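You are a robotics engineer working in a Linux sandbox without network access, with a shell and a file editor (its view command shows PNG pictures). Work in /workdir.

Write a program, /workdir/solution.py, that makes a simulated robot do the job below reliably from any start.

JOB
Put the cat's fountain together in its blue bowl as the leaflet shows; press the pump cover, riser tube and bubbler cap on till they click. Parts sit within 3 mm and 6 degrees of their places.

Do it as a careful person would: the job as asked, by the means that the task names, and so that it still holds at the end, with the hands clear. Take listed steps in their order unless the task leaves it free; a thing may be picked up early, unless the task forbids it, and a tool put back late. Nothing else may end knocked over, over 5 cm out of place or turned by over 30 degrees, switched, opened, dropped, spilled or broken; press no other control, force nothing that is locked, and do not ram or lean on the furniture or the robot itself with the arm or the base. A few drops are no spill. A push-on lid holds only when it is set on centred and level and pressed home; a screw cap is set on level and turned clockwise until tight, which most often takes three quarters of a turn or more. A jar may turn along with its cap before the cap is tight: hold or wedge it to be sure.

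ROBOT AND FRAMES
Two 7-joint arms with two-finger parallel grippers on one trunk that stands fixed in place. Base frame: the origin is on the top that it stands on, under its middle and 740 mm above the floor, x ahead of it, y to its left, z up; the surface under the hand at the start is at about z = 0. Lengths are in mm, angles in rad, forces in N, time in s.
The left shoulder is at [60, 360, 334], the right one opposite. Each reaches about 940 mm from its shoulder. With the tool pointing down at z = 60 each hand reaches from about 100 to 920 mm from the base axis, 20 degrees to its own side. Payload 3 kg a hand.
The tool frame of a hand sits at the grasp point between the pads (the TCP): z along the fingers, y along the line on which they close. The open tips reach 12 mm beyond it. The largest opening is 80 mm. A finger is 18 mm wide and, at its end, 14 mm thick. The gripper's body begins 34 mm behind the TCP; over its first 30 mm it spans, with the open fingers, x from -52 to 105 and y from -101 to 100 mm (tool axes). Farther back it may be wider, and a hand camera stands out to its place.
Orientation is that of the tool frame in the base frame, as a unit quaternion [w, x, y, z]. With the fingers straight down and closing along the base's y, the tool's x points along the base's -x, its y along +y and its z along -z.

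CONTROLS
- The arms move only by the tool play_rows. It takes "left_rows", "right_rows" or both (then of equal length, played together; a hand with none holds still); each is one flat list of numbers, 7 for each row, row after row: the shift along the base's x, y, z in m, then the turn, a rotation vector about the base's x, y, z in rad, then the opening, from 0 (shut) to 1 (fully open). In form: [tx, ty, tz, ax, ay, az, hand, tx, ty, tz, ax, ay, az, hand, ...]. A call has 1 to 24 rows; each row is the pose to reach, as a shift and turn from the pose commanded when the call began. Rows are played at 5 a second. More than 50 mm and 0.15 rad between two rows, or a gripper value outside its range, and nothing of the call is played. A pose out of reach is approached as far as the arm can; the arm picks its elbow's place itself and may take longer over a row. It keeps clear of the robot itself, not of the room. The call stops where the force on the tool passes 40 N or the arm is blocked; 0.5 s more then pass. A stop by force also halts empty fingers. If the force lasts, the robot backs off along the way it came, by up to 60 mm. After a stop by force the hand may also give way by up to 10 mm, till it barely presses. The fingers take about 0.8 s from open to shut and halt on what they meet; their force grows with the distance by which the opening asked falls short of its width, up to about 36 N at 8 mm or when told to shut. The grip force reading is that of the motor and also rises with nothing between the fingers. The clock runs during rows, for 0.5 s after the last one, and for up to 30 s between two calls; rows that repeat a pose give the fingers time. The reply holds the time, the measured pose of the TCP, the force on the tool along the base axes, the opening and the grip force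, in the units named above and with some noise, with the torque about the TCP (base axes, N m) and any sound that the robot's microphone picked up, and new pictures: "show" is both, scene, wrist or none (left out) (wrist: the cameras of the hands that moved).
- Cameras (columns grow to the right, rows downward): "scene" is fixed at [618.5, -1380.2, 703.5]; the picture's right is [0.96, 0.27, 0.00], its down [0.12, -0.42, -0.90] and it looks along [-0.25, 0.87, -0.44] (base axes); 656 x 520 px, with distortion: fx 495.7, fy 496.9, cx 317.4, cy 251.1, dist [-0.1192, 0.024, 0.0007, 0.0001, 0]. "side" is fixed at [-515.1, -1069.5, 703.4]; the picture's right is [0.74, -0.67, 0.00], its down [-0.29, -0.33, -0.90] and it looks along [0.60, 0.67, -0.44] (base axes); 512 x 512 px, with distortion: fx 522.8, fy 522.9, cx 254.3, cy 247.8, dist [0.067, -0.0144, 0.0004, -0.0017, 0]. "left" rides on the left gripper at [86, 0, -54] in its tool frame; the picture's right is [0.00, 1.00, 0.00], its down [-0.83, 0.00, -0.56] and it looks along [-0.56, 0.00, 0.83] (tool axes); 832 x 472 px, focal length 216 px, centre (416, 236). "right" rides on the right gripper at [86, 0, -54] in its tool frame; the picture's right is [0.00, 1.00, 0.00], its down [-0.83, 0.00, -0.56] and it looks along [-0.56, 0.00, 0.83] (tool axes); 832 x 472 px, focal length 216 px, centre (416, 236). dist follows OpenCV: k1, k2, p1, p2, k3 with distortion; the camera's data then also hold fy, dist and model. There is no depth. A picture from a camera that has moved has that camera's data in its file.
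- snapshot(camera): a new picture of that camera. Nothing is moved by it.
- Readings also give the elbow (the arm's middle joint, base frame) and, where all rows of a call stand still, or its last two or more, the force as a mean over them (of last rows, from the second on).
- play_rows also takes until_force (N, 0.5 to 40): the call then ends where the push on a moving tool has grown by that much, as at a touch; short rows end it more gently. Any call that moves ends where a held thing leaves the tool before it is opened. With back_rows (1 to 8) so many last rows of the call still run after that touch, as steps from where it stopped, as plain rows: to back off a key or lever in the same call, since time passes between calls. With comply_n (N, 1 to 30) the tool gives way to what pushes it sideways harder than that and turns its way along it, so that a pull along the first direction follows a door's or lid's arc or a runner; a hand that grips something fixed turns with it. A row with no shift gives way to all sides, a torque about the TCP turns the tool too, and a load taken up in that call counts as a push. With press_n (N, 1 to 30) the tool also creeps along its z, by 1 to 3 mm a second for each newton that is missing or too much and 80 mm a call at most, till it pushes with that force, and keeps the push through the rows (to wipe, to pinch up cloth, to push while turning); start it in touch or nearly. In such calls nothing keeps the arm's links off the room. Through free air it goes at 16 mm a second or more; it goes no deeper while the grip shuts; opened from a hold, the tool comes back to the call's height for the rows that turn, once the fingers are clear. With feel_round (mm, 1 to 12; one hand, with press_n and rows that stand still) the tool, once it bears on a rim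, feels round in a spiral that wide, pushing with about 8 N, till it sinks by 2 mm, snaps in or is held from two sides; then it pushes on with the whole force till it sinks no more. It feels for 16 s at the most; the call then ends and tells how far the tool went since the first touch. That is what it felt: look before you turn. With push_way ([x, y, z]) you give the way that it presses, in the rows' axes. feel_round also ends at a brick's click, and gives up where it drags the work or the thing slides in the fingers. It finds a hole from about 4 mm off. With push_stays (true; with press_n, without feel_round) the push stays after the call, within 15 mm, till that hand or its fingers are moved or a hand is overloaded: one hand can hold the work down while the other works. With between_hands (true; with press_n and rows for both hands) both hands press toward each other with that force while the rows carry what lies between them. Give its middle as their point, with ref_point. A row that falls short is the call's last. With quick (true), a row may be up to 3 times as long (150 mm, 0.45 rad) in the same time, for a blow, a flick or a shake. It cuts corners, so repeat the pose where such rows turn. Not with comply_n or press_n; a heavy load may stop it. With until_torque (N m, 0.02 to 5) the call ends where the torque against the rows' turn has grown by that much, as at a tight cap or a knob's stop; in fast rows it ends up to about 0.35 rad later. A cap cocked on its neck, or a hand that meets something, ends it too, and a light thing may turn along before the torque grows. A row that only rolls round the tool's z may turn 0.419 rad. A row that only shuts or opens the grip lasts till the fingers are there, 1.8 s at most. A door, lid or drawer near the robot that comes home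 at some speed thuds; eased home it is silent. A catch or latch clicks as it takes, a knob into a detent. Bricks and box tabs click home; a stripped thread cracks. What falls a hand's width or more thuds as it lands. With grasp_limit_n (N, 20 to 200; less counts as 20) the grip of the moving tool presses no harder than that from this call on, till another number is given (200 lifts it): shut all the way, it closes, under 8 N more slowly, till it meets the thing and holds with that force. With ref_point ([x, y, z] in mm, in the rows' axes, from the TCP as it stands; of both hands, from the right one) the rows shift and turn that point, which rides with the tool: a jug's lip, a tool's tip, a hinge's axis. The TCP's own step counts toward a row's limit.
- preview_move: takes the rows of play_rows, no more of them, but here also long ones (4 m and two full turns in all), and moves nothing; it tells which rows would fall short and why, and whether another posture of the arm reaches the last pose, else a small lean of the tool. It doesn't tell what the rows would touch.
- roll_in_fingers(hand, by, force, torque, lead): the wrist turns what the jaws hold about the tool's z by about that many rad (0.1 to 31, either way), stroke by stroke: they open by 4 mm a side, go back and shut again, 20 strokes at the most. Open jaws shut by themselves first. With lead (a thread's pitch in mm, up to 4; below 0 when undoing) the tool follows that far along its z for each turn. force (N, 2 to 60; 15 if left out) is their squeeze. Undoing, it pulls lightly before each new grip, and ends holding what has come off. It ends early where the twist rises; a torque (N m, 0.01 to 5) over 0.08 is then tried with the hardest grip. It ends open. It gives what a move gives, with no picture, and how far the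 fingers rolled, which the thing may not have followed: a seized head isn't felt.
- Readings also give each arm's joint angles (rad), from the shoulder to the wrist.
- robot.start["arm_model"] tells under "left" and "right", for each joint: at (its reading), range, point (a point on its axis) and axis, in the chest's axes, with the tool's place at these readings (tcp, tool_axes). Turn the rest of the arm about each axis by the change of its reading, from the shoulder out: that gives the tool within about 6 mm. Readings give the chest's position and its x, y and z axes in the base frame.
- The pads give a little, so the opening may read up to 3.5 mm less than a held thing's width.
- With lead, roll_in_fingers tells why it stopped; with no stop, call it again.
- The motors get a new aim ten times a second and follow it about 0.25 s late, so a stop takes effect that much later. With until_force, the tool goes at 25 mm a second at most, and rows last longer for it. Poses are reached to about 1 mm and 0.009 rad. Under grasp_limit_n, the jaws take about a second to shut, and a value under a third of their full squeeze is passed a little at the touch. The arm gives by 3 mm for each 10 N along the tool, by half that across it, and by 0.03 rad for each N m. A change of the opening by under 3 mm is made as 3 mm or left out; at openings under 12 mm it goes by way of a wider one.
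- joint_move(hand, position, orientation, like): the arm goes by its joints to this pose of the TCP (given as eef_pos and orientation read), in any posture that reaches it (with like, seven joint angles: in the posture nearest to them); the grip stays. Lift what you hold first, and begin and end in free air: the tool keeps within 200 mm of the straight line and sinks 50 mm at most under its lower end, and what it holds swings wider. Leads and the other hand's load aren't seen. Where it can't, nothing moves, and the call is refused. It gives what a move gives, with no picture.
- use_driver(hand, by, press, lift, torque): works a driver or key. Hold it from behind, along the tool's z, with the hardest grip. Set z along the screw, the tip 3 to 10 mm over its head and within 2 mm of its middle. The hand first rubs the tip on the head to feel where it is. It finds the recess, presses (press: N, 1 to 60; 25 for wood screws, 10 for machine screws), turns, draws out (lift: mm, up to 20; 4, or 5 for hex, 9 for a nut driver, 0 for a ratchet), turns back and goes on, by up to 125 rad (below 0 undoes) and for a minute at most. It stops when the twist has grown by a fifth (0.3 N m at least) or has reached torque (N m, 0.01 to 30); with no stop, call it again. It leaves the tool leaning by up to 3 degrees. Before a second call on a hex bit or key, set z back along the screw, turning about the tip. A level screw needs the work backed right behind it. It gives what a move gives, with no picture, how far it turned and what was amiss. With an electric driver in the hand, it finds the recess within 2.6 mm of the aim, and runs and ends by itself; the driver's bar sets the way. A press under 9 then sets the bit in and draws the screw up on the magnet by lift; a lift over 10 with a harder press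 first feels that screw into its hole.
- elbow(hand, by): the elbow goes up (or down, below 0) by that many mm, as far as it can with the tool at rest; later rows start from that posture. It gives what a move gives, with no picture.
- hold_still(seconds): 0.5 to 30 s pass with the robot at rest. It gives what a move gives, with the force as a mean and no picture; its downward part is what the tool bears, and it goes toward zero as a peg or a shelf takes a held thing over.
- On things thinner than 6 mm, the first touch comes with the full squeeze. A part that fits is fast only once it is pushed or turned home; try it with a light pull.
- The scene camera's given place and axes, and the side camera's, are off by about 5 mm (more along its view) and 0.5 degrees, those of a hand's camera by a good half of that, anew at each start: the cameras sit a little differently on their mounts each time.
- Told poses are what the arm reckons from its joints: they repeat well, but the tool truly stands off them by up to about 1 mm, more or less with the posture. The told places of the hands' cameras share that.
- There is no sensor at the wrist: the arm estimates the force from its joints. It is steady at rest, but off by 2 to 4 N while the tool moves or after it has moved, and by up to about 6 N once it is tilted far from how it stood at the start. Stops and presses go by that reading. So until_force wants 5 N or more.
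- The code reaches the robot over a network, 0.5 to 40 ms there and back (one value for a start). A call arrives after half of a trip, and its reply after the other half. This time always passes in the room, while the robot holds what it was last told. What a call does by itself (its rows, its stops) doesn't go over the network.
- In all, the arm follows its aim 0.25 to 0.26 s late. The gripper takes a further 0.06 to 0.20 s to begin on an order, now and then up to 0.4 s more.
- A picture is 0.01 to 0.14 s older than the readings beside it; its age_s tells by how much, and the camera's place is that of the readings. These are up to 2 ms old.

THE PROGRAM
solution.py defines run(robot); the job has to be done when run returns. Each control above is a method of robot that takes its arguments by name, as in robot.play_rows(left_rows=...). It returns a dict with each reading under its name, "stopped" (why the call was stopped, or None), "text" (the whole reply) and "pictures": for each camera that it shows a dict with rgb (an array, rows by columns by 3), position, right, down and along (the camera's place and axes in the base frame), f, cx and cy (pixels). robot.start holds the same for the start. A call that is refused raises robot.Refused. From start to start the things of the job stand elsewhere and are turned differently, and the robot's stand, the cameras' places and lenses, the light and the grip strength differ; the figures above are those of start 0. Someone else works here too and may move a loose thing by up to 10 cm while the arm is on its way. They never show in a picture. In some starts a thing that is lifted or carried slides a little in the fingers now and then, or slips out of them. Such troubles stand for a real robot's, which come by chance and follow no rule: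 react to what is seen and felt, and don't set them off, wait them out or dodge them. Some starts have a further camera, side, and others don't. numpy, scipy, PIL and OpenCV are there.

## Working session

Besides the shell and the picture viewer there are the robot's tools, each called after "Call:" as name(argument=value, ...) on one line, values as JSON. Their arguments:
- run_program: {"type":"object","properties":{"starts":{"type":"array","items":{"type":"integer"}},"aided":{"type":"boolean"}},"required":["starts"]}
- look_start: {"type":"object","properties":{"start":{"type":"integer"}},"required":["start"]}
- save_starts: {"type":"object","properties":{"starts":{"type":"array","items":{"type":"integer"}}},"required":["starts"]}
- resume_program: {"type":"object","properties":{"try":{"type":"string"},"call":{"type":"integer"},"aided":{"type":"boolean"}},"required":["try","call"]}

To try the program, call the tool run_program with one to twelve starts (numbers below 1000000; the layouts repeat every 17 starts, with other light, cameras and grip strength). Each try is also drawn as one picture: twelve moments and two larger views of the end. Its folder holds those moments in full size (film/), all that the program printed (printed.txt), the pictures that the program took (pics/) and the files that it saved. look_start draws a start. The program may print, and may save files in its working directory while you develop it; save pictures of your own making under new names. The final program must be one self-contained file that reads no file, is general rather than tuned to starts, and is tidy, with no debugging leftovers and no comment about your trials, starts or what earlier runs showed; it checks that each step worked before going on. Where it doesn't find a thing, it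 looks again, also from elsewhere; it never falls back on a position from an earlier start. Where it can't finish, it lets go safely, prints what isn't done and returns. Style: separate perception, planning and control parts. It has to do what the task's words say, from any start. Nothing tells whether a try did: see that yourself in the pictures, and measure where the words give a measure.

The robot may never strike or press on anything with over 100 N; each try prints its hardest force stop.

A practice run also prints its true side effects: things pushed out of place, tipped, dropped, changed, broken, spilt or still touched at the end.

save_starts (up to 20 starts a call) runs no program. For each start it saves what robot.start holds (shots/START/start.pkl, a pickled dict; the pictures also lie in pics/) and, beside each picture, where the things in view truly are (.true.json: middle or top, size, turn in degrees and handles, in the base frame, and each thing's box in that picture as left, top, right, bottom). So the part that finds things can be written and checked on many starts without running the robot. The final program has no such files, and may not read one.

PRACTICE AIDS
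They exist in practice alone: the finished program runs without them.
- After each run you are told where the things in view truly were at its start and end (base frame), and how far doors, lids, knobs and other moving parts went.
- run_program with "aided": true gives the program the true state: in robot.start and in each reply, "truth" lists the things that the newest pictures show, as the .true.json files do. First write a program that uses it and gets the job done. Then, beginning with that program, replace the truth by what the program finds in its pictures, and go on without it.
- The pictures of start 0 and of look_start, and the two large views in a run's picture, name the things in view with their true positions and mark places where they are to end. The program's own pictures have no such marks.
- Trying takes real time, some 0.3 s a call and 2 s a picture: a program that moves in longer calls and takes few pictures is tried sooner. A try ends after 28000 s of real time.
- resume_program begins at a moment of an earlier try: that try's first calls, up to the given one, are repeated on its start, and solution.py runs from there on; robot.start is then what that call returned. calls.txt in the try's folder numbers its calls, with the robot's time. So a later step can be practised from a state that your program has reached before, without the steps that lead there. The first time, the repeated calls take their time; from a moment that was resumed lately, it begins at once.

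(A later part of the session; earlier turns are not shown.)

```bash
cd /workdir && cat src/a_head.py src/b_shape.py
```

```text
"""Assemble the cat fountain in its bowl, in the order of the leaflet.

The right arm does the work and sees with its hand camera.  The file has five parts:
the catalogue of parts, perception, planning, control, and the job that ties them together.
Lengths are in mm, angles in rad and forces in N, in the base frame unless said otherwise.
"""
import re
from collections import Counter
from dataclasses import dataclass, field, replace
from itertools import islice, product

import cv2
import numpy as np
from scipy.ndimage import gaussian_filter, maximum_filter, minimum_filter
from scipy.optimize import least_squares
from scipy.sparse.csgraph import dijkstra
from scipy.spatial.transform import Rotation

UP = np.array([0.0, 0.0, 1.0])


class Trouble(Exception):
    """A step did not go as it should."""


def turn_about(axis, angle):
    """Rotation matrices about x, y or z (axis 0, 1, 2) for an angle or an array of angles."""
    angle = np.asarray(angle, float)
    i, j = (axis + 1) % 3, (axis + 2) % 3
    matrix = np.zeros(angle.shape + (3, 3))
    matrix[..., axis, axis] = 1.0
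    matrix[..., i, i] = matrix[..., j, j] = np.cos(angle)
    matrix[..., j, i] = np.sin(angle)
    matrix[..., i, j] = -np.sin(angle)
    return matrix


def unit(vectors):
    return vectors / np.maximum(np.linalg.norm(vectors, axis=-1, keepdims=True), 1e-9)


def apart(points, place):
    """Level distance."""
    return np.linalg.norm((points - place)[..., :2], axis=-1)


def circle(radius, height, count=8):
    return turn_about(2, np.linspace(0, 2 * np.pi, count, endpoint=False)) @ (radius, 0, height)


def box_edges(low, high, spacing):
    """Points along the edges of a box."""
    ticks = [np.linspace(a, b, int((b - a) / spacing) + 2) for a, b in zip(low, high)]
    points = np.stack(np.meshgrid(*ticks), -1).reshape(-1, 3)
    on_face = np.isclose(points, low) | np.isclose(points, high)
    return points[on_face.sum(1) >= 2]


@dataclass(frozen=True, eq=False)
class Pose:
    """A frame: its origin, and its axes as the columns of a matrix."""
    at: np.ndarray
    axes: np.ndarray = field(default_factory=lambda: np.eye(3))

    def to_outer(self, points):
        return np.asarray(points, float) @ self.axes.T + self.at

    def to_inner(self, points):
        return (np.asarray(points, float) - self.at) @ self.axes

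    def carrying(self, inner):
        """The outer pose of a frame that is given in this one."""
        return Pose(self.to_outer(inner.at), self.axes @ inner.axes)

    def inverse(self):
        return Pose(-self.at @ self.axes, self.axes.T)

    def shifted(self, shift):
        return Pose(self.at + shift, self.axes)

    def moved(self, shift, turn):
        """Shifted, and turned about its own origin by a rotation vector, in outer axes."""
        return Pose(self.at + shift, Rotation.from_rotvec(turn).as_matrix() @ self.axes)

    def step_to(self, other):
        """The shift and the rotation vector that lead to another pose."""
        return other.at - self.at, Rotation.from_matrix(other.axes @ self.axes.T).as_rotvec()

    def line_to(self, other, spacing):
        """Poses along the straight way to another pose, without this one."""
        shift, turn = self.step_to(other)
        count = int(max(np.linalg.norm(shift) / spacing, np.linalg.norm(turn) / 0.12)) + 1
        return [self.moved(shift * k / count, turn * k / count) for k in range(1, count + 1)]


def tool_axes(heading, lean=0.0, roll=0.0):
    """Axes of a tool that points down, with its camera looking along the heading.

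    A positive lean swings the fingers towards the heading and lowers the camera;
    the roll then raises one end of the gripper's body.
    """
    return turn_about(2, heading) @ turn_about(1, np.pi - lean) @ turn_about(0, roll)


def heading_of(axes):
    """The heading of a tool, as tool_axes takes it."""
    return np.arctan2(-axes[0, 1], axes[1, 1])


def yaw_of(pose):
    """The heading of an upright frame."""
    return np.arctan2(pose.axes[1, 0], pose.axes[0, 0])


def upright(at, heading=0.0):
    return Pose(np.array(at, float), turn_about(2, heading))


# ======================================================================================
# The parts
# ======================================================================================

FULL_OPENING = 80.0
FINGER_TIP = 11.0
FINGER_HALF_WIDTH = 9.0
CAMERA_AT = np.array([86.0, 0.0, -54.0])
CAMERA_ALONG = np.array([-0.56, 0.0, 0.83])
FINGER_BOXES = [((-9, 0, -6), (9, 14, FINGER_TIP)), ((-9, 8, -14), (9, 20, -6)), ((-10, 11, -36), (10, 26, -14))]


class Shape:
    """A solid of revolution, given by the (radius, height) corners of its section."""
    CELL = 0.25
    period = 0.0

    def __init__(self, *corners):
        self.body = self
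        self.corners = np.array(corners, float)
        self.radius, self.height = self.corners.max(axis=0)
        cells = np.round(self.corners / self.CELL).astype(np.int32) + (0, 1)
        section = cv2.fillPoly(np.zeros(cells.max(axis=0)[::-1] + 2, np.uint8), [cells], 1)
        self.section = cv2.erode(section, np.ones((3, 3))) > 0

    def contains(self, points):
        rows, columns = self.section.shape
        out = np.hypot(points[..., 0], points[..., 1]) / self.CELL + 0.5
        up = points[..., 2] / self.CELL + 1.5
        return self.section[np.clip(up, 0, rows - 1).astype(int), np.minimum(out, columns - 1).astype(int)]

    def edges(self, eye, spacing):
        """Points on the creases and on the contour as seen from the eye, and their tangents."""
        points, tangents = [], []
        for (r, z), (next_r, next_z) in zip(self.corners, np.roll(self.corners, -1, axis=0)):
            if r == 0:
                continue
            angles = np.linspace(0, 2 * np.pi, int(np.clip(6.3 * r / spacing, 8, 120)), endpoint=False)
            points.append(turn_about(2, angles) @ (r, 0, z))
            tangents.append(turn_about(2, angles)[:, :, 1])
            count = int(abs(next_z - z) / spacing)
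            if count == 0:
                continue
            side = np.array([next_r - r, 0, next_z - z])
            cosine = (r + (eye[2] - z) * side[0] / side[2]) / max(np.hypot(*eye[:2]), 1e-6)
            if abs(cosine) < 1:
                line = (r, 0, z) + side * (np.arange(count)[:, None] + 0.5) / count
                for turn in turn_about(2, np.arctan2(eye[1], eye[0]) + np.arccos(cosine) * np.array([1, -1])):
                    points.append(line @ turn.T)
                    tangents.append(np.tile(turn @ unit(side), (count, 1)))
        return np.vstack(points), np.vstack(tangents)


class Block:
    """A box between two corners."""

    def __init__(self, low, high):
        self.low, self.high = np.array(low, float), np.array(high, float)

    def contains(self, points):
        return ((points > self.low + 0.2) & (points < self.high - 0.2)).all(-1)

    def edges(self, eye, spacing):
        points = box_edges(self.low, self.high, spacing)
        along = ~(np.isclose(points, self.low) | np.isclose(points, self.high))
        return points[along.any(1)], along[along.any(1)].astype(float)


class Holes:
    """Small round holes in a level face."""

    def __init__(self, radius, centres):
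        self.radius, self.centres = radius, np.array(centres, float)

    def contains(self, points):
        return np.zeros(points.shape[:-1], bool)

    def edges(self, eye, spacing):
        turns = turn_about(2, np.linspace(0, 2 * np.pi, int(np.clip(9 * self.radius / spacing, 4, 12)), endpoint=False))
        points = self.centres[:, None] + turns @ (self.radius, 0, 0)
        return points.reshape(-1, 3), np.tile(turns[:, :, 1], (len(self.centres), 1))


class Compound:
    """A round body with features that repeat about its axis."""

    def __init__(self, body, repeats, features):
        self.body, self.radius, self.height = body, body.radius, body.height
        self.period = 2 * np.pi / repeats
        self.members = [(body, upright((0, 0, 0)))] + [
            (shape, upright((0, 0, 0), self.period * k).carrying(pose))
            for shape, pose in features for k in range(repeats)]

    def contains(self, points):
        return np.any([shape.contains(pose.to_inner(points)) for shape, pose in self.members], axis=0)

    def edges(self, eye, spacing):
        found = [(pose, *shape.edges(pose.to_inner(eye), spacing)) for shape, pose in self.members]
        return (np.vstack([pose.to_outer(points) for pose, points, _ in found]),
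                np.vstack([tangents @ pose.axes.T for pose, _, tangents in found]))


class Squashed:
    """A round shape that is narrowed to a width along its y."""
    period = 0.0

    def __init__(self, shape, width):
        self.body, self.shape, self.radius, self.height = self, shape, shape.radius, shape.height
        self.scale = np.array([1, min(width / 2 / shape.radius, 1), 1])

    def contains(self, points):
        return self.shape.contains(points / self.scale)

    def edges(self, eye, spacing):
        points, tangents = self.shape.edges(eye / self.scale, spacing)
        return points * self.scale, unit(tangents * self.scale)


def ring(inner, outer, bottom, top):
    return Shape((inner, bottom), (outer, bottom), (outer, top), (inner, top))


# Colours, against the white of the gripper: the middle and the spread of
# log(red / green), log(blue / green) and log(brightness).
WOOD = (0.31, -0.28, -0.9), (0.11, 0.13, 0.9)
BLUE = (-0.38, 0.20, -0.9), (0.15, 0.10, 0.7)
BLACK = (0.02, -0.02, -1.7), (0.09, 0.09, 0.45)
GREY = (0.01, 0.00, -0.75), (0.07, 0.07, 0.45)
WHITE = (0.03, -0.05, -0.3), (0.07, 0.08, 0.45)
STEEL = (0.03, -0.05, -0.5), (0.07, 0.08, 0.8)
GREEN = (-0.60, -0.08, -0.8), (0.25, 0.10, 0.6)
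PINK = (0.47, 0.16, -0.5), (0.16, 0.09, 0.7)
YELLOW = (0.14, -1.00, -0.5), (0.10, 0.30, 0.5)


@dataclass(frozen=True, eq=False)
class Kind:
    """What a thing looks like; bulk lists the (radius, top) of the cylinders that cover it."""
    name: str
    colour: tuple
    shape: Shape
    bulk: tuple

    @property
    def wide(self):
        return self.shape.radius > 60

    @property
    def size(self):
        """How far it reaches from its middle, whichever way it lies."""
        return max(self.shape.radius, self.shape.height / 2)

    def resting(self, place, heading, tilt):
        """Its pose with its middle above a place, its lowest point at that height, and its top tilted to a heading."""
        axes, half = turn_about(2, heading) @ turn_about(1, tilt), self.shape.height / 2
        radii, heights = self.shape.body.corners.T
        lowest = ((heights - half) * np.cos(tilt) - radii * abs(np.sin(tilt))).min()
        return Pose(place - lowest * UP - half * axes[:, 2], axes)


@dataclass(frozen=True, eq=False)
class Part(Kind):
    """A part of the fountain: how it is held, and where it ends in the bowl."""
    width: float          # between the pads
    tips: float           # height of the fingers' lowest point over its foot
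    entry: float          # height of its foot over the table where the fit begins
    seat: float           # height of its foot over the table when it is home
    guide: Kind           # the fitted thing that shows where it goes
    leans: tuple = (0,)   # of the tool, in degrees, in the order of choice
    rests: tuple = (0, 90, 180)  # the tilts at which it can come to rest, in degrees
    clicks: bool = False
    soft: bool = False

    @property
    def opening(self):
        return self.width + 12

    @property
    def rise(self):
        """How far above its grip the fingers are well clear of it."""
        return max(22.0, self.shape.height - self.tips + 12)

    def grip(self, lean):
        """The pose of the tool in the part's frame, for a lean in degrees."""
        lean = np.radians(lean)
        reach = FINGER_TIP * np.cos(lean) + FINGER_HALF_WIDTH * abs(np.sin(lean))
        return Pose((self.tips + reach) * UP, tool_axes(0.0, lean))

    def side_grip(self, lean, share, depth):
        """A grip from any side, for a lean in rad: some share up the part's wall, with its axis beyond the TCP."""
        radii, heights = self.shape.body.corners.T
        wall, axes = heights[np.abs(radii - self.width / 2) < 0.6], tool_axes(0.0, lean)
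        return Pose((wall.min() + share * np.ptp(wall)) * UP - depth * axes[:, 2], axes)

    def slight_grip(self, lean, reach):
        """A high, leaning grip in which the fingers reach only so far past the part's axis."""
        lean = np.radians(lean)
        sine, cosine = abs(np.sin(lean)), np.cos(lean)
        back = FINGER_TIP * sine + FINGER_HALF_WIDTH * cosine - reach
        lowest = self.tips + 3 - max(2 * FINGER_HALF_WIDTH * cosine - reach, 0) * sine / cosine
        return Pose(np.array([-back * np.sign(lean), 0, lowest + FINGER_TIP * cosine + FINGER_HALF_WIDTH * sine]),
                    tool_axes(0.0, lean))


@dataclass(frozen=True, eq=False)
class Thing:
    """A thing at a pose; support is the share of its edges that the pictures bore out."""
    kind: Kind
    pose: Pose
    support: float = 1.0

    @property
    def middle(self):
        return self.pose.to_outer(self.kind.shape.height / 2 * UP)

    @property
    def tilt(self):
        return np.arccos(np.clip(self.pose.axes[2, 2], -1, 1))

    @property
    def fallen(self):
        return self.tilt > 0.5

    @property
    def spot(self):
        """The place under its middle on which it rests."""
        return self.middle - Thing(self.kind, self.kind.resting(0 * UP, 0.0, self.tilt)).middle

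    def shifted(self, shift):
        return replace(self, pose=self.pose.shifted(shift))

    def overlaps(self, other):
        return apart(self.middle, other.middle) < self.kind.shape.radius + other.kind.shape.radius - 6


BOWL = Kind("bowl", BLUE,
            Shape((0, 0), (86, 0), (92, 10), (92, 57.6), (90.4, 60), (88.4, 60), (86.8, 58.8), (86.8, 36.2),
                  (77.8, 36.2), (77.8, 6.2), (19.5, 6.2), (19.5, 12.2), (17.3, 12.2), (16.4, 11), (16.4, 6.2),
                  (0, 6.2)),
            bulk=((92, 60),))
RIM_GRIP = Pose(np.array([0.0, 89.4, 57.0]), tool_axes(0.0))
RIM_OPENING = 18.0
STAND = Kind("impeller stand", WHITE, Shape((0, 0), (19, 0), (19, 4), (9, 4), (9, 11), (6.3, 11), (6.3, 4), (0, 4)),
             bulk=((19, 4), (9, 11)))
IN_STAND = upright((0, 0, 4))
WELL_AT = upright((55, 0, 0))
WELL_HOLES = Holes(2.7, [(0, 0, 3), *circle(12, 3, 6)])
RIB = Block((34, -1.2, 3), (85.5, 1.2, 6))
VANE = Block((2.6, -0.6, 18.2), (9.5, 0.6, 26.8))

MOTOR = Part("pump motor", BLACK,
             Shape((0, 0), (15, 0), (16, 1), (16, 18), (12.6, 18), (12.6, 21), (11.5, 22), (6.6, 22), (5.5, 20.8),
                   (5.5, 5.5), (0, 5.5)),
             bulk=((16, 22),), width=32, tips=11, entry=12, seat=6, guide=BOWL)
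IMPELLER = Part("impeller", WHITE,
                Compound(Shape((0, 0), (5, 0), (5, 16.6), (9.3, 16.6), (9.3, 18.2), (2.7, 18.2), (2.7, 26.8),
                               (0, 26.8)), 6, [(VANE, upright((0, 0, 0)))]),
                bulk=((9.5, 27),), width=19, tips=18.5, entry=28, seat=11.5, guide=MOTOR,
                leans=(0, 10, 15), rests=(0, 75, 90, 180))
COVER = Part("pump cover", GREY,
             Shape((13, 0), (16, 0), (16, 18), (15, 19), (6, 19), (6, 28), (5, 29), (3.9, 29), (3.9, 17), (13, 17)),
             bulk=((16, 19), (6, 29)), width=32, tips=5, entry=28, seat=24, guide=MOTOR,
             rests=(0, 90, 135, 180), clicks=True)
FOAM = Part("foam sleeve", BLACK, ring(20, 27.5, 0, 26),
            bulk=((27.5, 26),), width=55, tips=13, entry=12, seat=6, guide=BOWL,
            leans=(0, -10), rests=(0, 90), soft=True)
RISER = Part("riser tube", WHITE,
             Shape((6, 0), (9, 0), (9, 62), (6.3, 62.4), (6.3, 69), (5.3, 70), (3.7, 70), (3.7, 10)),
             bulk=((9, 70),), width=18, tips=33, entry=53, seat=43, guide=COVER, rests=(0, 90), clicks=True)
HOLDER = Part("filter holder", WHITE,
              Compound(Shape((17.4, 0), (86.5, 0), (86.5, 3), (21.1, 3), (21.1, 22), (17.4, 22)), 2,
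                       [(ring(20.6, 24, 3, 9.5), WELL_AT), (WELL_HOLES, WELL_AT),
                        (RIB, upright((0, 0, 0), np.pi / 3)), (RIB, upright((0, 0, 0), -np.pi / 3))]),
              bulk=((86.5, 10), (21, 22)), width=42, tips=11.5, entry=60, seat=36, guide=BOWL,
              leans=(-47, -52), rests=(0,))
CARTRIDGE = Part("charcoal cartridge", GREEN, Shape((0, 0), (19, 0), (20, 1), (20, 14.6), (17.3, 16), (0, 16)),
                 bulk=((20, 16),), width=40, tips=8.8, entry=46, seat=39, guide=HOLDER, leans=(15, 10, 20, 0))
DISC = Part("drinking disc", STEEL,
            Shape((9.4, 0), (17, 0), (17, 3), (84, 3), (81, 6), (14, 6), (14, 22), (9.4, 22)),
            bulk=((84, 6), (14, 22)), width=28, tips=8, entry=105, seat=54, guide=RISER,
            leans=(-47, -52), rests=(0,))
CUP = Part("spout cup", PINK, Shape((9.4, 0), (14.4, 0), (27, 17.3), (27, 28), (12, 22.6), (12, 28), (9.4, 28)),
           bulk=((27, 28),), width=54, tips=12, entry=105, seat=76, guide=DISC,
           leans=(0, -10, 10), rests=(0, 54, 90, 180))
CAP = Part("bubbler cap", YELLOW, Shape((6.5, 0), (12, 0), (12, 12.3), (8, 16), (0, 16), (0, 10), (6.5, 10)),
           bulk=((12, 16),), width=24, tips=2.5, entry=113, seat=105, guide=CUP, clicks=True)
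STEPS = [MOTOR, IMPELLER, COVER, FOAM, RISER, HOLDER, CARTRIDGE, CARTRIDGE, DISC, CUP, CAP]
```

```bash
cd /workdir && cat src/c1_view.py src/c2_fit.py src/c3_survey.py
```

```text
# ======================================================================================
# Perception
# ======================================================================================

def sample(image, pixels):
    """Values of an image at an array of (column, row) places."""
    flat = pixels.reshape(-1, 2).astype(np.float32)
    padded = np.vstack([flat, np.zeros((-len(flat) % 1000, 2), np.float32)]).reshape(-1, 1000, 2)
    values = cv2.remap(image, padded, None, cv2.INTER_CUBIC, borderMode=cv2.BORDER_REPLICATE)
    return values.reshape(-1, image.shape[2])[:len(flat)].reshape(pixels.shape[:-1] + (-1,))


class View:
    """One picture of a hand camera, with the state of the hand that took it."""
    LAST_FREE_ROW = 412
    GRIPPER_BODY = np.s_[-30:-8, 250:-250]

    def __init__(self, picture, tool, opening, mount):
        axes = np.column_stack([picture["right"], picture["down"], picture["along"]])
        self.told = Pose(np.array(picture["position"], float), Rotation.from_matrix(axes).as_matrix())
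        self.mount_at(mount)
        self.tool, self.opening = tool, opening
        self.focal, self.centre = picture["f"], np.array([picture["cx"], picture["cy"]]) - 0.5
        self.rgb = picture["rgb"].astype(np.float32)
        self.light = self.rgb ** 2
        smooth = cv2.GaussianBlur(self.rgb, (0, 0), 0.7)
        across, down = cv2.Sobel(smooth, -1, 1, 0) / 8, cv2.Sobel(smooth, -1, 0, 1) / 8
        energy = (across ** 2 + down ** 2).sum(-1)
        doubled_angle = ((across + 1j * down) ** 2).sum(-1)
        self.edge_field = (doubled_angle / (energy + 0.6 * cv2.blur(energy, (5, 5)) + 6)).astype(np.complex64)
        self.tint = None

    def mount_at(self, mount):
        """Place the camera by its true pose in its told one."""
        self.camera = self.told.carrying(mount)

    def likeness(self, colour):
        """For each pixel, how near it comes to a colour: from 0 to 1."""
        if self.tint is None:
            smooth = cv2.GaussianBlur(self.rgb, (0, 0), 0.8) + 8
            red, green, blue = np.log(smooth / np.median(smooth[self.GRIPPER_BODY], axis=(0, 1))).transpose(2, 0, 1)
            self.tint = np.dstack([red - green, blue - green, (red + green + blue) / 3])
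        middle, spread = np.float32(colour)
        return np.exp(-0.5 * (((self.tint - middle) / spread) ** 2).sum(-1))

    def read(self, image, pixels):
        """The values of an image of the picture's size at the nearest pixels."""
        columns = np.clip(pixels[..., 0] + 0.5, 0, image.shape[1] - 1).astype(int)
        rows = np.clip(pixels[..., 1] + 0.5, 0, image.shape[0] - 1).astype(int)
        return image[rows, columns]

    def pixels(self, points_in_camera):
        return points_in_camera[..., :2] / np.maximum(points_in_camera[..., 2:], 1) * self.focal + self.centre

    def project(self, points):
        return self.pixels(self.camera.to_inner(points))

    def in_frame(self, pixels):
        return ((pixels > 3) & (pixels < (self.rgb.shape[1] - 4, self.LAST_FREE_ROW))).all(-1)

    def in_sight(self, points, solids=()):
        """Which points are in the picture, hidden neither by the fingers nor by any (shape, pose)."""
        seen = self.in_frame(self.project(points))
        ranges = np.linalg.norm(points - self.camera.at, axis=1)
        rays = (points - self.camera.at) / ranges[:, None]
        eye, slopes = self.tool.to_inner(self.camera.at), rays @ self.tool.axes + 1e-9
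        for low, high in FINGER_BOXES:
            box = np.array([low, high]) + (0, self.opening / 2, 0) + [[-1.5], [1.5]]
            for corners in (box, box * (1, -1, 1)):
                crossings = (corners[:, None] - eye) / slopes
                seen &= crossings.min(0).max(1) > np.minimum(crossings.max(0).min(1), ranges)
        for shape, pose in solids:
            size = np.hypot(shape.radius, shape.height / 2)
            middle = pose.to_outer(shape.height / 2 * UP) - self.camera.at
            near = seen & (np.linalg.norm(np.cross(rays, middle), axis=1) < size)
            steps = np.minimum((rays[near] @ middle)[:, None] + np.arange(-size, size, 1.0), ranges[near, None] - 0.3)
            along = np.float32(rays[near] @ pose.axes)[:, None] * np.maximum(steps, 0, dtype=np.float32)[..., None]
            seen[near] = ~shape.contains(np.float32(pose.to_inner(self.camera.at)) + along).any(1)
        return seen

    def edges_of(self, shape, pose, others=(), spacing=3.0):
        """The visible edge points of a shape, some pixels apart, and their tangents; in its frame."""
        eye = pose.to_inner(self.camera.at)
        points, tangents = shape.edges(eye, spacing * np.linalg.norm(eye) / self.focal)
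        solids = [(shape, pose)] + [(other.kind.shape.body, other.pose) for other in others]
        seen = self.in_sight(pose.to_outer(points), solids)
        return points[seen], tangents[seen]

    def normals(self, points, tangents):
        """The pixels of edge points, and the direction across the edge there."""
        pixels = self.project(points)
        along = unit(self.project(points + 0.1 * tangents) - pixels)
        return pixels, along[:, ::-1] * (1, -1)

    def edge_match(self, pixels, normals):
        """How well the picture has edges at these pixels, across these normals: from -1 to 1."""
        return (self.read(self.edge_field, pixels) * (normals @ (1, -1j)) ** 2).real

    def nearest_edges(self, pixels, normals, reach):
        """How far along each normal the likeliest edge lies, and how distinct it is (0 to 1)."""
        offsets = np.arange(-reach - 1, reach + 1.01, 0.25)
        line = pixels[:, None] + normals[:, None] * offsets[:, None]
        light = sum(sample(self.light, line + k * normals[:, None, ::-1] * (1, -1)) for k in (-1, 0, 1)) / 3
        level = np.sqrt(np.maximum(light, 1)).mean(axis=1, keepdims=True)
        contrast = np.linalg.norm((light[:, 4:] - light[:, :-4]) / (2 * level + 10), axis=-1)
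        before, peak, after = contrast[:, :-2], contrast[:, 1:-1], contrast[:, 2:]
        offsets = offsets[3:-3]
        merit = peak * ((peak > before) & (peak >= after)) * np.exp(-(offsets / reach) ** 2)
        best = np.arange(len(pixels)), merit.argmax(1)
        nudge = (after - before)[best] / np.maximum(2 * (2 * peak - before - after)[best], 1e-6)
        distinct = peak[best] ** 2 / (peak[best] ** 2 + 50) * (merit[best] > 0)
        return offsets[best[1]] + 0.25 * np.clip(nudge, -1, 1), distinct


def nudged(pose, change):
    """A pose after a shift (mm) and a turn (hundredths of a rad) in its own axes."""
    return pose.carrying(Pose(change[:3], Rotation.from_rotvec(change[3:] / 100).as_matrix()))


def best_shift(views, shape, pose, spans, others):
    """The pose, shifted along the base's axes to where the shape's edges match best, and that match."""
    nearest = min(np.linalg.norm(pose.at - view.camera.at) / view.focal for view in views)
    volume = np.prod([2 * span for span in spans if span])
    step = max(1.2 * nearest, (volume / 6000) ** (1 / np.count_nonzero(spans)))
    ticks = [step * np.arange(-int(span / step), int(span / step) + 1) for span in spans]
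    shifts = np.stack(np.meshgrid(*ticks), -1).reshape(-1, 3)
    total, count = np.zeros(len(shifts)), 20
    for view in views:
        points, tangents = view.edges_of(shape, pose, others, spacing=4.0)
        every = len(points) // 250 + 1
        points, tangents = pose.to_outer(points[::every]), tangents[::every] @ pose.axes.T
        moved = np.float32(view.camera.to_inner(points)) + np.float32(shifts @ view.camera.axes)[:, None]
        total += view.edge_match(view.pixels(moved), view.normals(points, tangents)[1]).sum(axis=1)
        count += len(points)
    return pose.shifted(shifts[total.argmax()]), total.max() / count


def best_turn(views, shape, pose):
    """The pose, turned about its own axis to where the shape's features match best."""
    turns = turn_about(2, np.arange(0, shape.period, 0.6 / shape.radius))
    total = np.zeros(len(turns))
    for view in views:
        points, tangents = shape.edges(pose.to_inner(view.camera.at), 2.0 + shape.radius / 50)
        for k, turn in enumerate(turns):
            turned = pose.to_outer(points @ turn.T)
            pixels, normals = view.normals(turned, tangents @ (pose.axes @ turn).T)
            total[k] += view.edge_match(pixels, normals)[view.in_sight(turned)].sum()
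    return Pose(pose.at, pose.axes @ turns[total.argmax()])


def settle(views, shape, place, spread, others=(), reaches=(3.0, 2.0, 1.5)):
    """Fit numbers so that the edges of a shape lie on those in the pictures.

    place(numbers, view) gives the poses of the camera and of the shape.  The numbers start at
    zero, with the given spread.  Returns them, and the share of edge points that fit.
    """
    numbers, stiffness = np.zeros(len(spread)), np.diag(np.maximum(spread, 1e-3) ** -2.0)
    for reach in reaches:
        found = []
        for view in views:
            view.camera, pose = place(numbers, view)
            points, tangents = view.edges_of(shape, pose, others, spacing=2.0)
            if len(points) < 12:
                continue
            pixels, normals = view.normals(pose.to_outer(points), tangents @ pose.axes.T)
            tries = [place(numbers + step, view) for step in 0.01 * np.eye(len(spread))]
            moved = np.array([view.pixels(camera.to_inner(pose.to_outer(points))) for camera, pose in tries])
            found.append((((moved - pixels) * normals).sum(-1).T / 0.01, *view.nearest_edges(pixels, normals, reach)))
        if not found:
            return numbers, 0.0
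        slopes, offsets, weights = map(np.concatenate, zip(*found))
        change = np.zeros(len(spread))
        for _ in range(6):
            trust = weights / (1 + (4 * (slopes @ change - offsets) / reach) ** 2)
            change = np.linalg.solve(slopes.T @ (slopes * trust[:, None]) + stiffness,
                                     slopes.T @ (trust * offsets) - stiffness @ numbers)
        numbers = numbers + change
    return numbers, float((weights * (np.abs(slopes @ change - offsets) < 0.7)).sum() / (len(weights) + 4))


def sight(views, guess, spans, spread, others=(), any_turn=False):
    """Search for a thing round its guessed pose, then fit it closely.

    spans is how far to search along the base's axes; spread is the trust in the outcome
    of that search: three shifts and two tilts, along and about those axes.
    """
    shape, pose = guess.kind.shape, guess.pose
    if any(spans):
        pose, _ = best_shift(views, shape.body if any_turn else shape, pose, spans, others)
    if any_turn and shape.period:
        pose, _ = best_shift(views, shape, best_turn(views, shape, pose), (2, 2, 0), others)

    def placed(numbers):
        spin = numbers[5] * pose.axes[:, 2]
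        return pose.moved(numbers[:3], (np.r_[numbers[3:5], 0] + spin) / 100)

    numbers, support = settle(views, shape, lambda numbers, view: (view.camera, placed(numbers)),
                              np.r_[spread, 10 if shape.period else 0], others)
    return Thing(guess.kind, placed(numbers), support)


def calibrate(views, bowl):
    """The camera's true pose in its told one, and the bowl, from several views of the empty bowl."""
    loosely = [sight([view], bowl, (12, 12, 9), (3, 3, 3, 2, 2)).pose for view in views]
    marks = np.array([(0, 0, 6), (0, 0, 60)])
    spread = np.array([3, 3, 4, 0.6, 0.6, 0.6, 10, 10])

    def place(numbers, view):
        return nudged(view.told, numbers[:6]), bowl.pose.shifted(np.r_[numbers[6:], 0])

    def misfit(numbers):
        gaps = [camera.to_inner(pose.to_outer(marks)) - view.camera.to_inner(seen.to_outer(marks))
                for view, seen in zip(views, loosely) for camera, pose in [place(numbers, view)]]
        return np.r_[np.ravel(gaps) / 0.4, numbers / spread]

    rough = least_squares(misfit, np.zeros(8), loss="soft_l1").x
    fine, support = settle(views, BOWL.shape, lambda numbers, view: place(rough + numbers, view), spread / 5)
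    return nudged(Pose(np.zeros(3)), (rough + fine)[:6]), Thing(BOWL, place(rough + fine, views[0])[1], support)


STANDING = (2, 2, 0.2, 0, 0)
LEVEL = (2, 2, 1, 0, 0)
ADRIFT = (2, 2, 2, 3, 3)
GLIMPSED, SEEN, CLEARLY_SEEN = 0.29, 0.42, 0.55


def measurable(view, thing, others):
    """Whether enough of a thing should show in a picture to measure it."""
    return len(view.edges_of(thing.kind.shape, thing.pose, others, spacing=2.0)[0]) > 70


def track(view, guess, others, spans=(7, 7, 9), spread=ADRIFT, any_turn=False):
    """Fit a thing where it was last seen, unless it fits clearly better somewhere near."""
    near, far = (sight([view], guess, reach, spread, others, any_turn) for reach in ((0, 0, 0), spans))
    return far if far.support > near.support + 0.06 else near


def likeliest_rest(views, kind, place, others):
    """A thing that rests near a place, in whichever way the pictures bear out best."""
    guesses = [kind.resting(place, heading, tilt) for tilt in np.radians(kind.rests)
               for heading in (np.arange(0, 2 * np.pi, 4.5 / kind.size) if np.sin(tilt) > 0.1 else [0.0])]
    rough = sorted((best_shift(views, kind.shape.body, pose, (14, 14, 0), others) for pose in guesses),
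                   key=lambda found: -found[1])
    fits = [sight(views, Thing(kind, pose), (3, 3, 4), (2, 2, 2, 10, 10), others, True) for pose, _ in rough[:6]]
    return max(fits, key=lambda fit: fit.support)


def agreed(fits, within=5):
    """Of the fits to single pictures, the best pair that tells the same place, as one thing."""
    def backing(fit):
        return max((other.support for other in fits
                    if other is not fit and np.linalg.norm(other.middle - fit.middle) < within), default=0.0)

    best = max(fits, key=lambda fit: fit.support + 0.9 * backing(fit))
    return replace(best, support=(best.support + backing(best)) / 2)


def lacking(kinds, things):
    return list((Counter(kinds) - Counter(thing.kind for thing in things)).elements())


class Survey:
    """Finds things on the table in several pictures from above."""
    STEP = 5.0
    FOUND = 0.5
    SURE = 0.7

    def __init__(self, views, foot):
        self.views = views
        eyes = np.array([view.camera.at[:2] for view in views])
        ticks = [np.arange(low, high, self.STEP) for low, high in zip(eyes.min(0) - 240, eyes.max(0) + 260)]
        self.places = np.stack(np.meshgrid(*ticks, [0.0], indexing="ij"), -1)[:, :, 0]
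        self.ground = [np.maximum(view.likeness(WOOD), view.likeness(BLUE)) for view in views]
        self.bare = self._map([view.likeness(WOOD) for view in views]) > 0.3
        paper = ~self.bare & (self._map([view.likeness(WHITE) for view in views]) > 0.3)
        paper &= self.places[..., 0] > foot[0] + 200
        long_edge = minimum_filter(paper, (1, int(230 / self.STEP)), mode="constant")
        self.leaflet_x = self.places[long_edge, 0].min(initial=ticks[0][-1]) - self.STEP
        self.room = np.minimum(apart(self.places, foot) - 65, self.leaflet_x - self.places[..., 0])

    def _map(self, images):
        """For each place on the table, the highest value in the pictures that show it."""
        places = self.places.reshape(-1, 3)
        values = [view.read(image, view.project(places)) * view.in_sight(places)
                  for view, image in zip(self.views, images)]
        return np.max(values, axis=0).reshape(self.places.shape[:2])

    def unexplained(self, known):
        """The places where the table is not seen bare, though no known thing hides it."""
        places = self.places[~self.bare]
        for thing in known:
            places = places[apart(places, thing.middle) > thing.kind.shape.radius + thing.kind.shape.height / 2]
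        return places

    def _colour_scores(self, kind, inside, places):
        """How much each place looks like a thing of this colour, at the inside points, with wood or bowl round it."""
        outside, scores = circle(inside[:, 0].max() + 16.5, 0), []
        for view, ground in zip(self.views, self.ground):
            within, around = (view.read(image, view.project(places[..., None, :] + points)).mean(-1)
                              for image, points in ((view.likeness(kind.colour), inside), (ground, outside)))
            scores.append(within * (0.25 + around) * view.in_frame(view.project(places)))
        return gaussian_filter(np.sort(scores, axis=0)[-3:].mean(axis=0), kind.shape.radius / 4 / self.STEP)

    def _nearest_views(self, place, known):
        """The three nearest views, those with a free line of sight first."""
        solids = [(other.kind.shape.body, other.pose) for other in known]
        return sorted(self.views, key=lambda view: np.linalg.norm(view.camera.at - place)
                      - 400 * view.in_sight(place + circle(15, 8), solids).mean())[:3]

    def check(self, guess, known, span=3.0):
        """What the nearest pictures make of a thing that is thought to be near a place."""
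        return agreed([sight([view], guess, (span, span, 0), (2, 2, 0, 0, 0), known, True)
                       for view in self._nearest_views(guess.pose.at, known)])

    def _peaks(self, kind, known, inside, places):
        """The free places that have most of a kind's colour: (score, place), the best first."""
        radius = kind.shape.radius
        scores = self._colour_scores(kind, inside, places) * (self.room > radius - 5)
        for other in known:
            scores *= apart(places, other.middle) > other.kind.shape.radius + radius - 12
        peaks = (scores == maximum_filter(scores, int(3 + radius / 4))) & (scores > 0.2 * scores.max())
        return sorted(zip(scores[peaks], places[peaks]), key=lambda peak: -peak[0])[:14]

    def _upright_peaks(self, kind, known):
        inside = np.vstack([circle(radius - 2.5, share * top, 6) for radius, top in kind.bulk for share in (0.2, 0.8)])
        return self._peaks(kind, known, inside, self.places)

    def traces(self, kind, known):
        """Places where a thing may have fallen, on the table or on something wide, the likeliest first."""
        places, core = self.places.copy(), min(kind.shape.radius, kind.shape.height / 2)
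        for other in known:
            if other.kind.wide:
                on_it = apart(places, other.middle) < other.kind.shape.radius - 5
                places[on_it, 2] = np.maximum(places[on_it, 2], other.pose.at[2] + 5)
        inside = np.vstack([circle(0.6 * kind.shape.radius, core, 6), 1.5 * core * UP])
        small = [other for other in known if not other.kind.wide]
        return [place for _, place in self._peaks(kind, small, inside, places)]

    def find_bowl(self):
        """The bowl or None, as well as a camera that is not yet calibrated tells."""
        for _, place in self._upright_peaks(BOWL, [])[:3]:
            seen = agreed([sight([view], Thing(BOWL, upright(place)), (24, 24, 9), (3, 3, 3, 2, 2))
                           for view in self._nearest_views(place, [])], 14)
            if seen.support > SEEN:
                return Thing(BOWL, upright(seen.pose.at * (1, 1, 0)), seen.support)
        return None

    def _candidates(self, kind, known, wanted):
        """Upright things of a kind that the pictures bear out, each with its merit."""
        found = []
        for score, place in self._upright_peaks(kind, known):
            thing = self.check(Thing(kind, upright(place)), known, 9 + kind.shape.radius / 5)
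            if thing.support > self.FOUND:
                found.append((thing.support + 0.5 * min(score, 0.5), thing))
            if sum(other.support > self.SURE for _, other in found) >= wanted:
                break
        return found

    def inventory(self, kinds, expected, fitted, unsure=None):
        """The loose things of these kinds: those that are still where expected, and upright ones found anew.

        The unsure kind may have fallen, and is not looked for on the table, as these pictures could mistake its way up.
        """
        found = [thing for thing in expected if self.check(thing, fitted).support > self.FOUND]
        missing = lacking(kinds, found)
        found += self.find([kind for kind in missing if kind not in (IMPELLER, unsure)], fitted + found)
        if IMPELLER in missing:
            in_stands = [self.check(Thing(IMPELLER, thing.pose.carrying(IN_STAND)), fitted + [thing], 0)
                         for thing in found if thing.kind is STAND]
            found += [thing for thing in in_stands if thing.support > self.FOUND]
        return found

    def find(self, kinds, known):
        """As many as can be found of the listed kinds of thing, the large ones first."""
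        found, missing = [], list(kinds)
        for wide in (True, False):
            group = [kind for kind in dict.fromkeys(kinds) if kind.wide == wide]
            offers = [offer for kind in group for offer in self._candidates(kind, known + found, kinds.count(kind))]
            for _, thing in sorted(offers, key=lambda offer: -offer[0]):
                if thing.kind in missing and not any(thing.overlaps(other) for other in found):
                    found.append(thing)
                    missing.remove(thing.kind)
        return found
```

```bash
cd /workdir && cat src/d1_plan.py
```

```text
# ======================================================================================
# Planning
# ======================================================================================

class Kinematics:
    """Closed-form kinematics of one arm; its posture is left free by sampling the last joint."""
    UPPER_ARM = np.array([82.5, 0.0, 316.0])
    FOREARM = np.array([-82.5, 0.0, 384.0])
    WRIST_TO_TCP = np.array([-88.0, 0.0, 207.0])

    def __init__(self, model, chest):
        self.shoulder = np.add(model["point"][0], chest)
        self.low, self.high = np.array(model["range"]).T
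        self.signs = np.ones(7)
        self.signs[::2] = np.sign(model["axis"][0][2])

    def links(self, joints):
        """Axes and origin of the seven links, for an array of postures."""
        angles = np.asarray(joints, float) * self.signs
        axes = [turn_about(2, angles[..., 0])]
        for k in range(1, 7):
            axes.append(axes[-1] @ turn_about(1 if k % 2 else 2, angles[..., k]))
        elbow = self.shoulder + axes[2] @ self.UPPER_ARM
        wrist = elbow + axes[3] @ self.FOREARM
        shoulder = np.broadcast_to(self.shoulder, elbow.shape)
        tcp = wrist + axes[5] @ self.WRIST_TO_TCP
        return list(zip(axes, [shoulder, shoulder, elbow, elbow, wrist, wrist, tcp]))

    def tool(self, joints):
        axes, at = self.links(joints)[-1]
        return Pose(at, axes)

    def room_in_joints(self, joints):
        return np.minimum(joints - self.low, self.high - joints).min(axis=-1)

    def postures(self, pose, samples=160):
        """Postures within the joint ranges that bring the tool to a pose."""
        q7 = np.linspace(self.low[6], self.high[6], samples) * self.signs[6]
        wrist_axes = pose.axes @ turn_about(2, -q7)
        to_shoulder = self.shoulder - pose.at + wrist_axes @ self.WRIST_TO_TCP
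        seen = np.einsum("nji,nj->ni", wrist_axes, to_shoulder)
        upper, fore = np.linalg.norm(self.UPPER_ARM), np.linalg.norm(self.FOREARM)
        kink = np.arctan2(*self.UPPER_ARM[::2]) - np.arctan2(*self.FOREARM[::2])
        found = []
        with np.errstate(invalid="ignore"):
            q4 = kink + np.arccos(((seen ** 2).sum(1) - upper ** 2 - fore ** 2) / (2 * upper * fore))
            wanted = -(turn_about(1, -q4) @ self.UPPER_ARM + self.FOREARM)
            spread = np.arccos(wanted[:, 2] / np.hypot(seen[:, 0], seen[:, 2]))
            for wrist_side in (1, -1):
                q6 = np.arctan2(-seen[:, 0], seen[:, 2]) + wrist_side * spread
                q6 = (q6 + np.pi / 2) % (2 * np.pi) - np.pi / 2
                bent = np.einsum("nij,nj->ni", turn_about(1, q6), seen)
                q5 = np.angle(np.exp(1j * (np.arctan2(wanted[:, 1], wanted[:, 0])
                                           - np.arctan2(bent[:, 1], bent[:, 0]))))
                arm = wrist_axes @ turn_about(1, -q6) @ turn_about(2, -q5) @ turn_about(1, -q4)
                for side in (1, -1):
                    q1 = np.arctan2(side * arm[:, 1, 2], side * arm[:, 0, 2])
                    q2 = side * np.arccos(arm[:, 2, 2])
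                    q3 = np.arctan2(side * arm[:, 2, 1], -side * arm[:, 2, 0])
                    found.append(np.c_[q1, q2, q3, q4, q5, q6, q7] * self.signs)
        found = np.vstack(found)
        return found[self.room_in_joints(found) > 0]


PALM_EDGES = np.vstack([np.linspace((x, -102, -36), (x, 102, -36), 48) for x in (-19, 19)])
HAND_POINTS = np.vstack([
    box_edges((-19, -102, -115), (19, 102, -36), 14),
    PALM_EDGES,
    *(np.linspace((x, 0, -36), (x, 0, -115), 18) for x in (-19, 19)),
    box_edges((-53, -16, -85), (-28, 16, -46), 7),
    box_edges((-13, -13, -13), (13, 13, 13), 7) @ turn_about(1, 0.593) + (93, 0, -66),
    np.linspace((30, 0, -90), (78, 0, -66), 12),
])
FINGER_POINTS = np.vstack([box_edges(low, high, 8) for low, high in FINGER_BOXES])

# Balls that cover the arm: link, centre in the link's frame, radius.
ARM_BALLS = np.array([
    (0, 0, 0, -160, 62), (0, 0, -10, -110, 62), (0, 0, -45, -60, 60), (0, 0, -72, 0, 64),
    (1, 0, 72, 0, 64), (1, 0, 45, 60, 60), (1, 0, 10, 110, 60), (1, 0, 0, 170, 60),
    (2, -82, 0, -100, 56), (2, -55, 30, -50, 56), (2, 0, 55, 0, 58),
    (3, 0, -55, 0, 58), (3, -55, -30, 55, 56), (3, -82, 0, 100, 56),
    (4, 0, 0, -230, 57), (4, 0, 30, -190, 46), (4, 0, 75, -130, 36), (4, 0, 85, -70, 38),
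    (4, 0, 80, 0, 54), (4, 0, 35, 0, 54),
    (5, 0, -5, 0, 54), (5, -45, 0, 0, 54), (5, -88, 0, -30, 52), (5, -88, 0, 20, 50),
    (6, 0, 0, -140, 50), (6, 0, -70, -132, 28)], float)


def hand_points(opening):
    """Points on the gripper, in the tool frame."""
    finger = FINGER_POINTS + (0, opening / 2, 0)
    return np.vstack([HAND_POINTS, finger, finger * (1, -1, 1)])


def arm_balls(kinematics, joints):
    """The centres of the balls, for an array of postures."""
    return np.concatenate([ARM_BALLS[ARM_BALLS[:, 0] == link, 1:4] @ axes.swapaxes(-1, -2) + at[..., None, :]
                           for link, (axes, at) in enumerate(kinematics.links(joints))], axis=-2)


def gap_between(centres, radii, other_centres, other_radii):
    """For each posture, the smallest gap between two sets of balls."""
    spans = np.linalg.norm(centres[:, :, None] - other_centres[..., None, :, :], axis=-1)
    return (spans - other_radii - np.reshape(radii, (-1, 1))).min(axis=(1, 2))


def solid(x, y, radius, top, bottom=-100.0):
    """An upright cylinder, as a row of the obstacle table."""
    return x, y, -1000.0, radius, bottom, top


def gap_to_rings(points, rings):
    """Distance from each point to the nearest upright ring (x, y, inner, outer, bottom, top)."""
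    xs, ys, zs = np.ascontiguousarray(np.moveaxis(points, -1, 0), np.float32)
    nearest = np.full(xs.shape, np.inf, np.float32)
    for x, y, inner, outer, bottom, top in np.asarray(rings, np.float32):
        out = np.sqrt((xs - x) ** 2 + (ys - y) ** 2)
        across, upward = np.maximum(inner - out, out - outer), np.maximum(bottom - zs, zs - top)
        outside = np.sqrt(np.maximum(across, 0) ** 2 + np.maximum(upward, 0) ** 2)
        nearest = np.minimum(nearest, outside + np.minimum(np.maximum(across, upward), 0))
    return nearest


@dataclass
class Surroundings:
    """What an arm must keep clear of, and the shape that it has meanwhile."""
    rings: list
    leaflet_x: float
    other_arm: np.ndarray
    hand: np.ndarray
    travel_gap: float = 25.0


class Planner:
    """Postures and collision-free ways for one arm."""
    FINGER_MARGIN = 1.9
    LEAFLET_HEIGHT = 270.0
    LEAFLET_NORMAL = np.array([-0.87, 0.0, 0.49])
    MAST = [solid(0, 0, 60, 130), solid(-40, 0, 50, 400), solid(-100, 0, 50, 950)]

    def __init__(self, kinematics):
        self.kinematics = kinematics
        x, y, _ = kinematics.shoulder
        self.foot_centre = np.array([x + 5.5, y + 6.2, 0])
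        self.foot = [solid(*self.foot_centre[:2], 96.5, 161, 32), solid(x, y, 80, 40), solid(x - 60, y, 100, 100)]
        self.random = np.random.default_rng(0)
        self.refused = []

    def _gap_to_room(self, points, around):
        leaflet = np.maximum((points - (around.leaflet_x, 0, 0)) @ self.LEAFLET_NORMAL,
                             points[..., 2] - self.LEAFLET_HEIGHT)
        things = gap_to_rings(points, around.rings + self.MAST)
        return np.minimum(np.minimum(things, leaflet), points[..., 2])

    def hand_gaps(self, poses, around):
        """For each tool pose, the hand's gap to the room and to the arm's foot.

        The palm is too long to sink into any ring, so for it they count as filled.
        """
        points, palms = (np.stack([pose.to_outer(part) for pose in poses]) for part in (around.hand, PALM_EDGES))
        filled = [solid(x, y, outer, top) for x, y, _, outer, _, top in around.rings]
        room = np.minimum(self._gap_to_room(points, around).min(1), gap_to_rings(palms, filled).min(1))
        return room, (gap_to_rings(points, self.foot) - self.FINGER_MARGIN * (around.hand[:, 2] > -30)).min(1)

    @staticmethod
    def _shoulder_gaps(balls):
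        """For each posture, the gap that the wrist leaves to the shoulder, beyond what the robot insists on."""
        link, radii = ARM_BALLS[:, 0], ARM_BALLS[:, 4] + np.where(ARM_BALLS[:, 0] == 4, 20, 10)
        return gap_between(balls[:, link >= 4], radii[link >= 4], balls[:, link <= 1], ARM_BALLS[link <= 1, 4])

    def arm_gaps(self, joints, around):
        """For each posture, the gap of the links to all else, and of the hand to the upper arm."""
        balls, radii = arm_balls(self.kinematics, joints), ARM_BALLS[:, 4]
        outer, root = ARM_BALLS[:, 0] >= 2, ARM_BALLS[:, 0] <= 1
        axes, at = self.kinematics.links(joints)[-1]
        hand = around.hand[::4] @ axes.transpose(0, 2, 1) + at[:, None]
        return np.min([
            (self._gap_to_room(balls[:, outer], around) - radii[outer]).min(1),
            (gap_to_rings(balls[:, outer], self.foot) - radii[outer]).min(1),
            self._shoulder_gaps(balls),
            gap_between(hand, 10, balls[:, root], radii[root]),
            gap_between(balls[:, outer], radii[outer], around.other_arm, 110.0),
            *(200 * (np.abs(joints - refused)[:, 1:6].max(1) - 0.15) for refused in self.refused),
        ], axis=0)

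    def gaps(self, joints, around):
        """For each posture, the smallest gap of all."""
        axes, at = self.kinematics.links(joints)[-1]
        points = around.hand @ axes.transpose(0, 2, 1) + at[:, None]
        return np.min([self._gap_to_room(points, around).min(1),
                       gap_to_rings(points, self.foot).min(1),
                       self.arm_gaps(joints, around)], axis=0)

    def posture_for(self, poses, around, near):
        """The best posture at the first pose from which the arm can follow the others.

        Returns its merit and its joints, or None.
        """
        chain = [self.kinematics.postures(poses[0])]
        steady = np.ones(len(chain[0]), bool)
        for pose in poses[1:]:
            options = self.kinematics.postures(pose)
            if not len(options) or not len(chain[0]):
                return None
            change = np.linalg.norm(chain[-1][:, None] - options, axis=-1)
            steady &= change.min(1) < 0.8
            chain.append(options[change.argmin(1)])
        chain = np.stack(chain, 1)[steady]
        room = self.kinematics.room_in_joints(chain).min(1)
        merit = (100 * np.minimum(room, 0.25) - 10 * np.abs(chain[:, 0, 1])
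                 - np.linalg.norm((chain[:, 0] - near) * (4, 4, 4, 4, 5, 4, 1), axis=1))
        free = self._shoulder_gaps(arm_balls(self.kinematics, chain.reshape(-1, 7))).reshape(chain.shape[:2]) > 0
        best = [k for k in np.argsort(-merit) if room[k] > 0.02 and free[k].all()][:60:2]
        if not best:
            return None
        gaps = self.arm_gaps(chain[best].reshape(-1, 7), around).reshape(len(best), -1).min(1)
        merit = np.where(gaps > 0, merit[best] + 0.7 * np.minimum(gaps, 30), -np.inf)
        k = merit.argmax()
        return (merit[k], chain[best[k], 0]) if gaps[k] > 0 else None

    def best_path(self, paths, around, near, least_gap=1.5):
        """Among several paths of the tool, the best that is clear: (its index, the first posture)."""
        if not paths:
            return None
        found = []
        last_room, last_foot = self.hand_gaps([path[-1] for path in paths], around)
        for index, path in enumerate(paths):
            if last_room[index] < least_gap or last_foot[index] < 0.5:
                continue
            room, foot = (gaps.min() for gaps in self.hand_gaps(path, around))
            choice = room >= least_gap and foot >= 0.5 and self.posture_for(path[:-1:4] + path[-1:], around, near)
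            if choice:
                found.append((choice[0] + 1.5 * min(room, 15) + min(foot, 10), index, choice[1]))
        return max(found)[1:] if found else None

    def route(self, start, goal, around, level=False):
        """Postures to pass on a clear way between two postures, or None.

        With level, the tool keeps its lean and stays low, so that what it holds remains upright.
        """
        nodes = np.array([start, goal])
        ends = [self.kinematics.tool(joints) for joints in nodes]
        end_gaps = self.gaps(nodes, around)
        ceiling = max(pose.at[2] for pose in ends) + 80

        def clear(way):
            axes, at = self.kinematics.links(way)[-1]
            if level and (at[:, 2].max() > ceiling or (axes[:, 2] @ ends[0].axes[2]).min() < 0.9):
                return False
            leeway = 40 * np.abs(way[:, None] - nodes[:2]).max(-1) + end_gaps - 2
            return (self.gaps(way, around) >= np.minimum(leeway.min(1), around.travel_gap)).all()

        verdicts = {}
        for _ in range(5):
            way = self._shortest_way(nodes, clear, verdicts)
            if way:
                return way
            more = [self._level_posture(start, goal, *ends) if level else self._any_posture(start, goal)
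                    for _ in range(40)]
            nodes = np.vstack([nodes, *(joints for joints in more if joints is not None and clear(joints[None]))])
        return None

    def _any_posture(self, start, goal):
        joints = start + self.random.random() * (goal - start)
        joints += self.random.normal(size=7) * self.random.uniform(0.1, 0.7)
        return np.clip(joints, self.kinematics.low + 0.08, self.kinematics.high - 0.08)

    def _level_posture(self, start, goal, first, last):
        share = np.clip(self.random.uniform(-0.2, 1.2), 0, 1)
        between = start + share * (goal - start)
        at = first.at + share * (last.at - first.at)
        at[:2] += self.random.normal(size=2) * self.random.uniform(0, 70)
        at[2] = self.random.uniform(at[2], max(first.at[2], last.at[2]) + 45)
        turn = heading_of(self.kinematics.tool(between).axes) - heading_of(first.axes) + 0.3 * self.random.normal()
        options = self.kinematics.postures(Pose(at, turn_about(2, turn) @ first.axes), 60)
        options = options[self.kinematics.room_in_joints(options) > 0.04]
        return options[np.linalg.norm(options - between, axis=1).argmin()] if len(options) else None

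    def _shortest_way(self, nodes, clear, verdicts):
        """The shortest clear way from the first node to the second; steps are checked only as needed."""
        tools = self.kinematics.links(nodes)[-1][1]
        lengths = (0.3 + np.linalg.norm((nodes[:, None] - nodes) * (1, 1, 1, 1, 1, 1, 0.3), axis=-1) ** 1.3
                   + np.linalg.norm(tools[:, None] - tools, axis=-1) / 200)
        for _ in range(200):
            for step in (step for step, good in verdicts.items() if not good):
                lengths[step] = lengths[step[::-1]] = np.inf
            before, way = dijkstra(lengths, indices=1, return_predecessors=True)[1], [0]
            if before[0] < 0:
                return None
            while way[-1] != 1:
                way.append(before[way[-1]])
            for step in zip(way, way[1:]):
                if step not in verdicts:
                    a, b = nodes[list(step)]
                    verdicts[step] = all(clear(np.linspace(a, b, count))
                                         for count in (5, int(np.abs(a - b).max() / 0.03) + 2))
                if not verdicts[step]:
                    break
            else:
                return list(nodes[way[1:]])
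        return None
```

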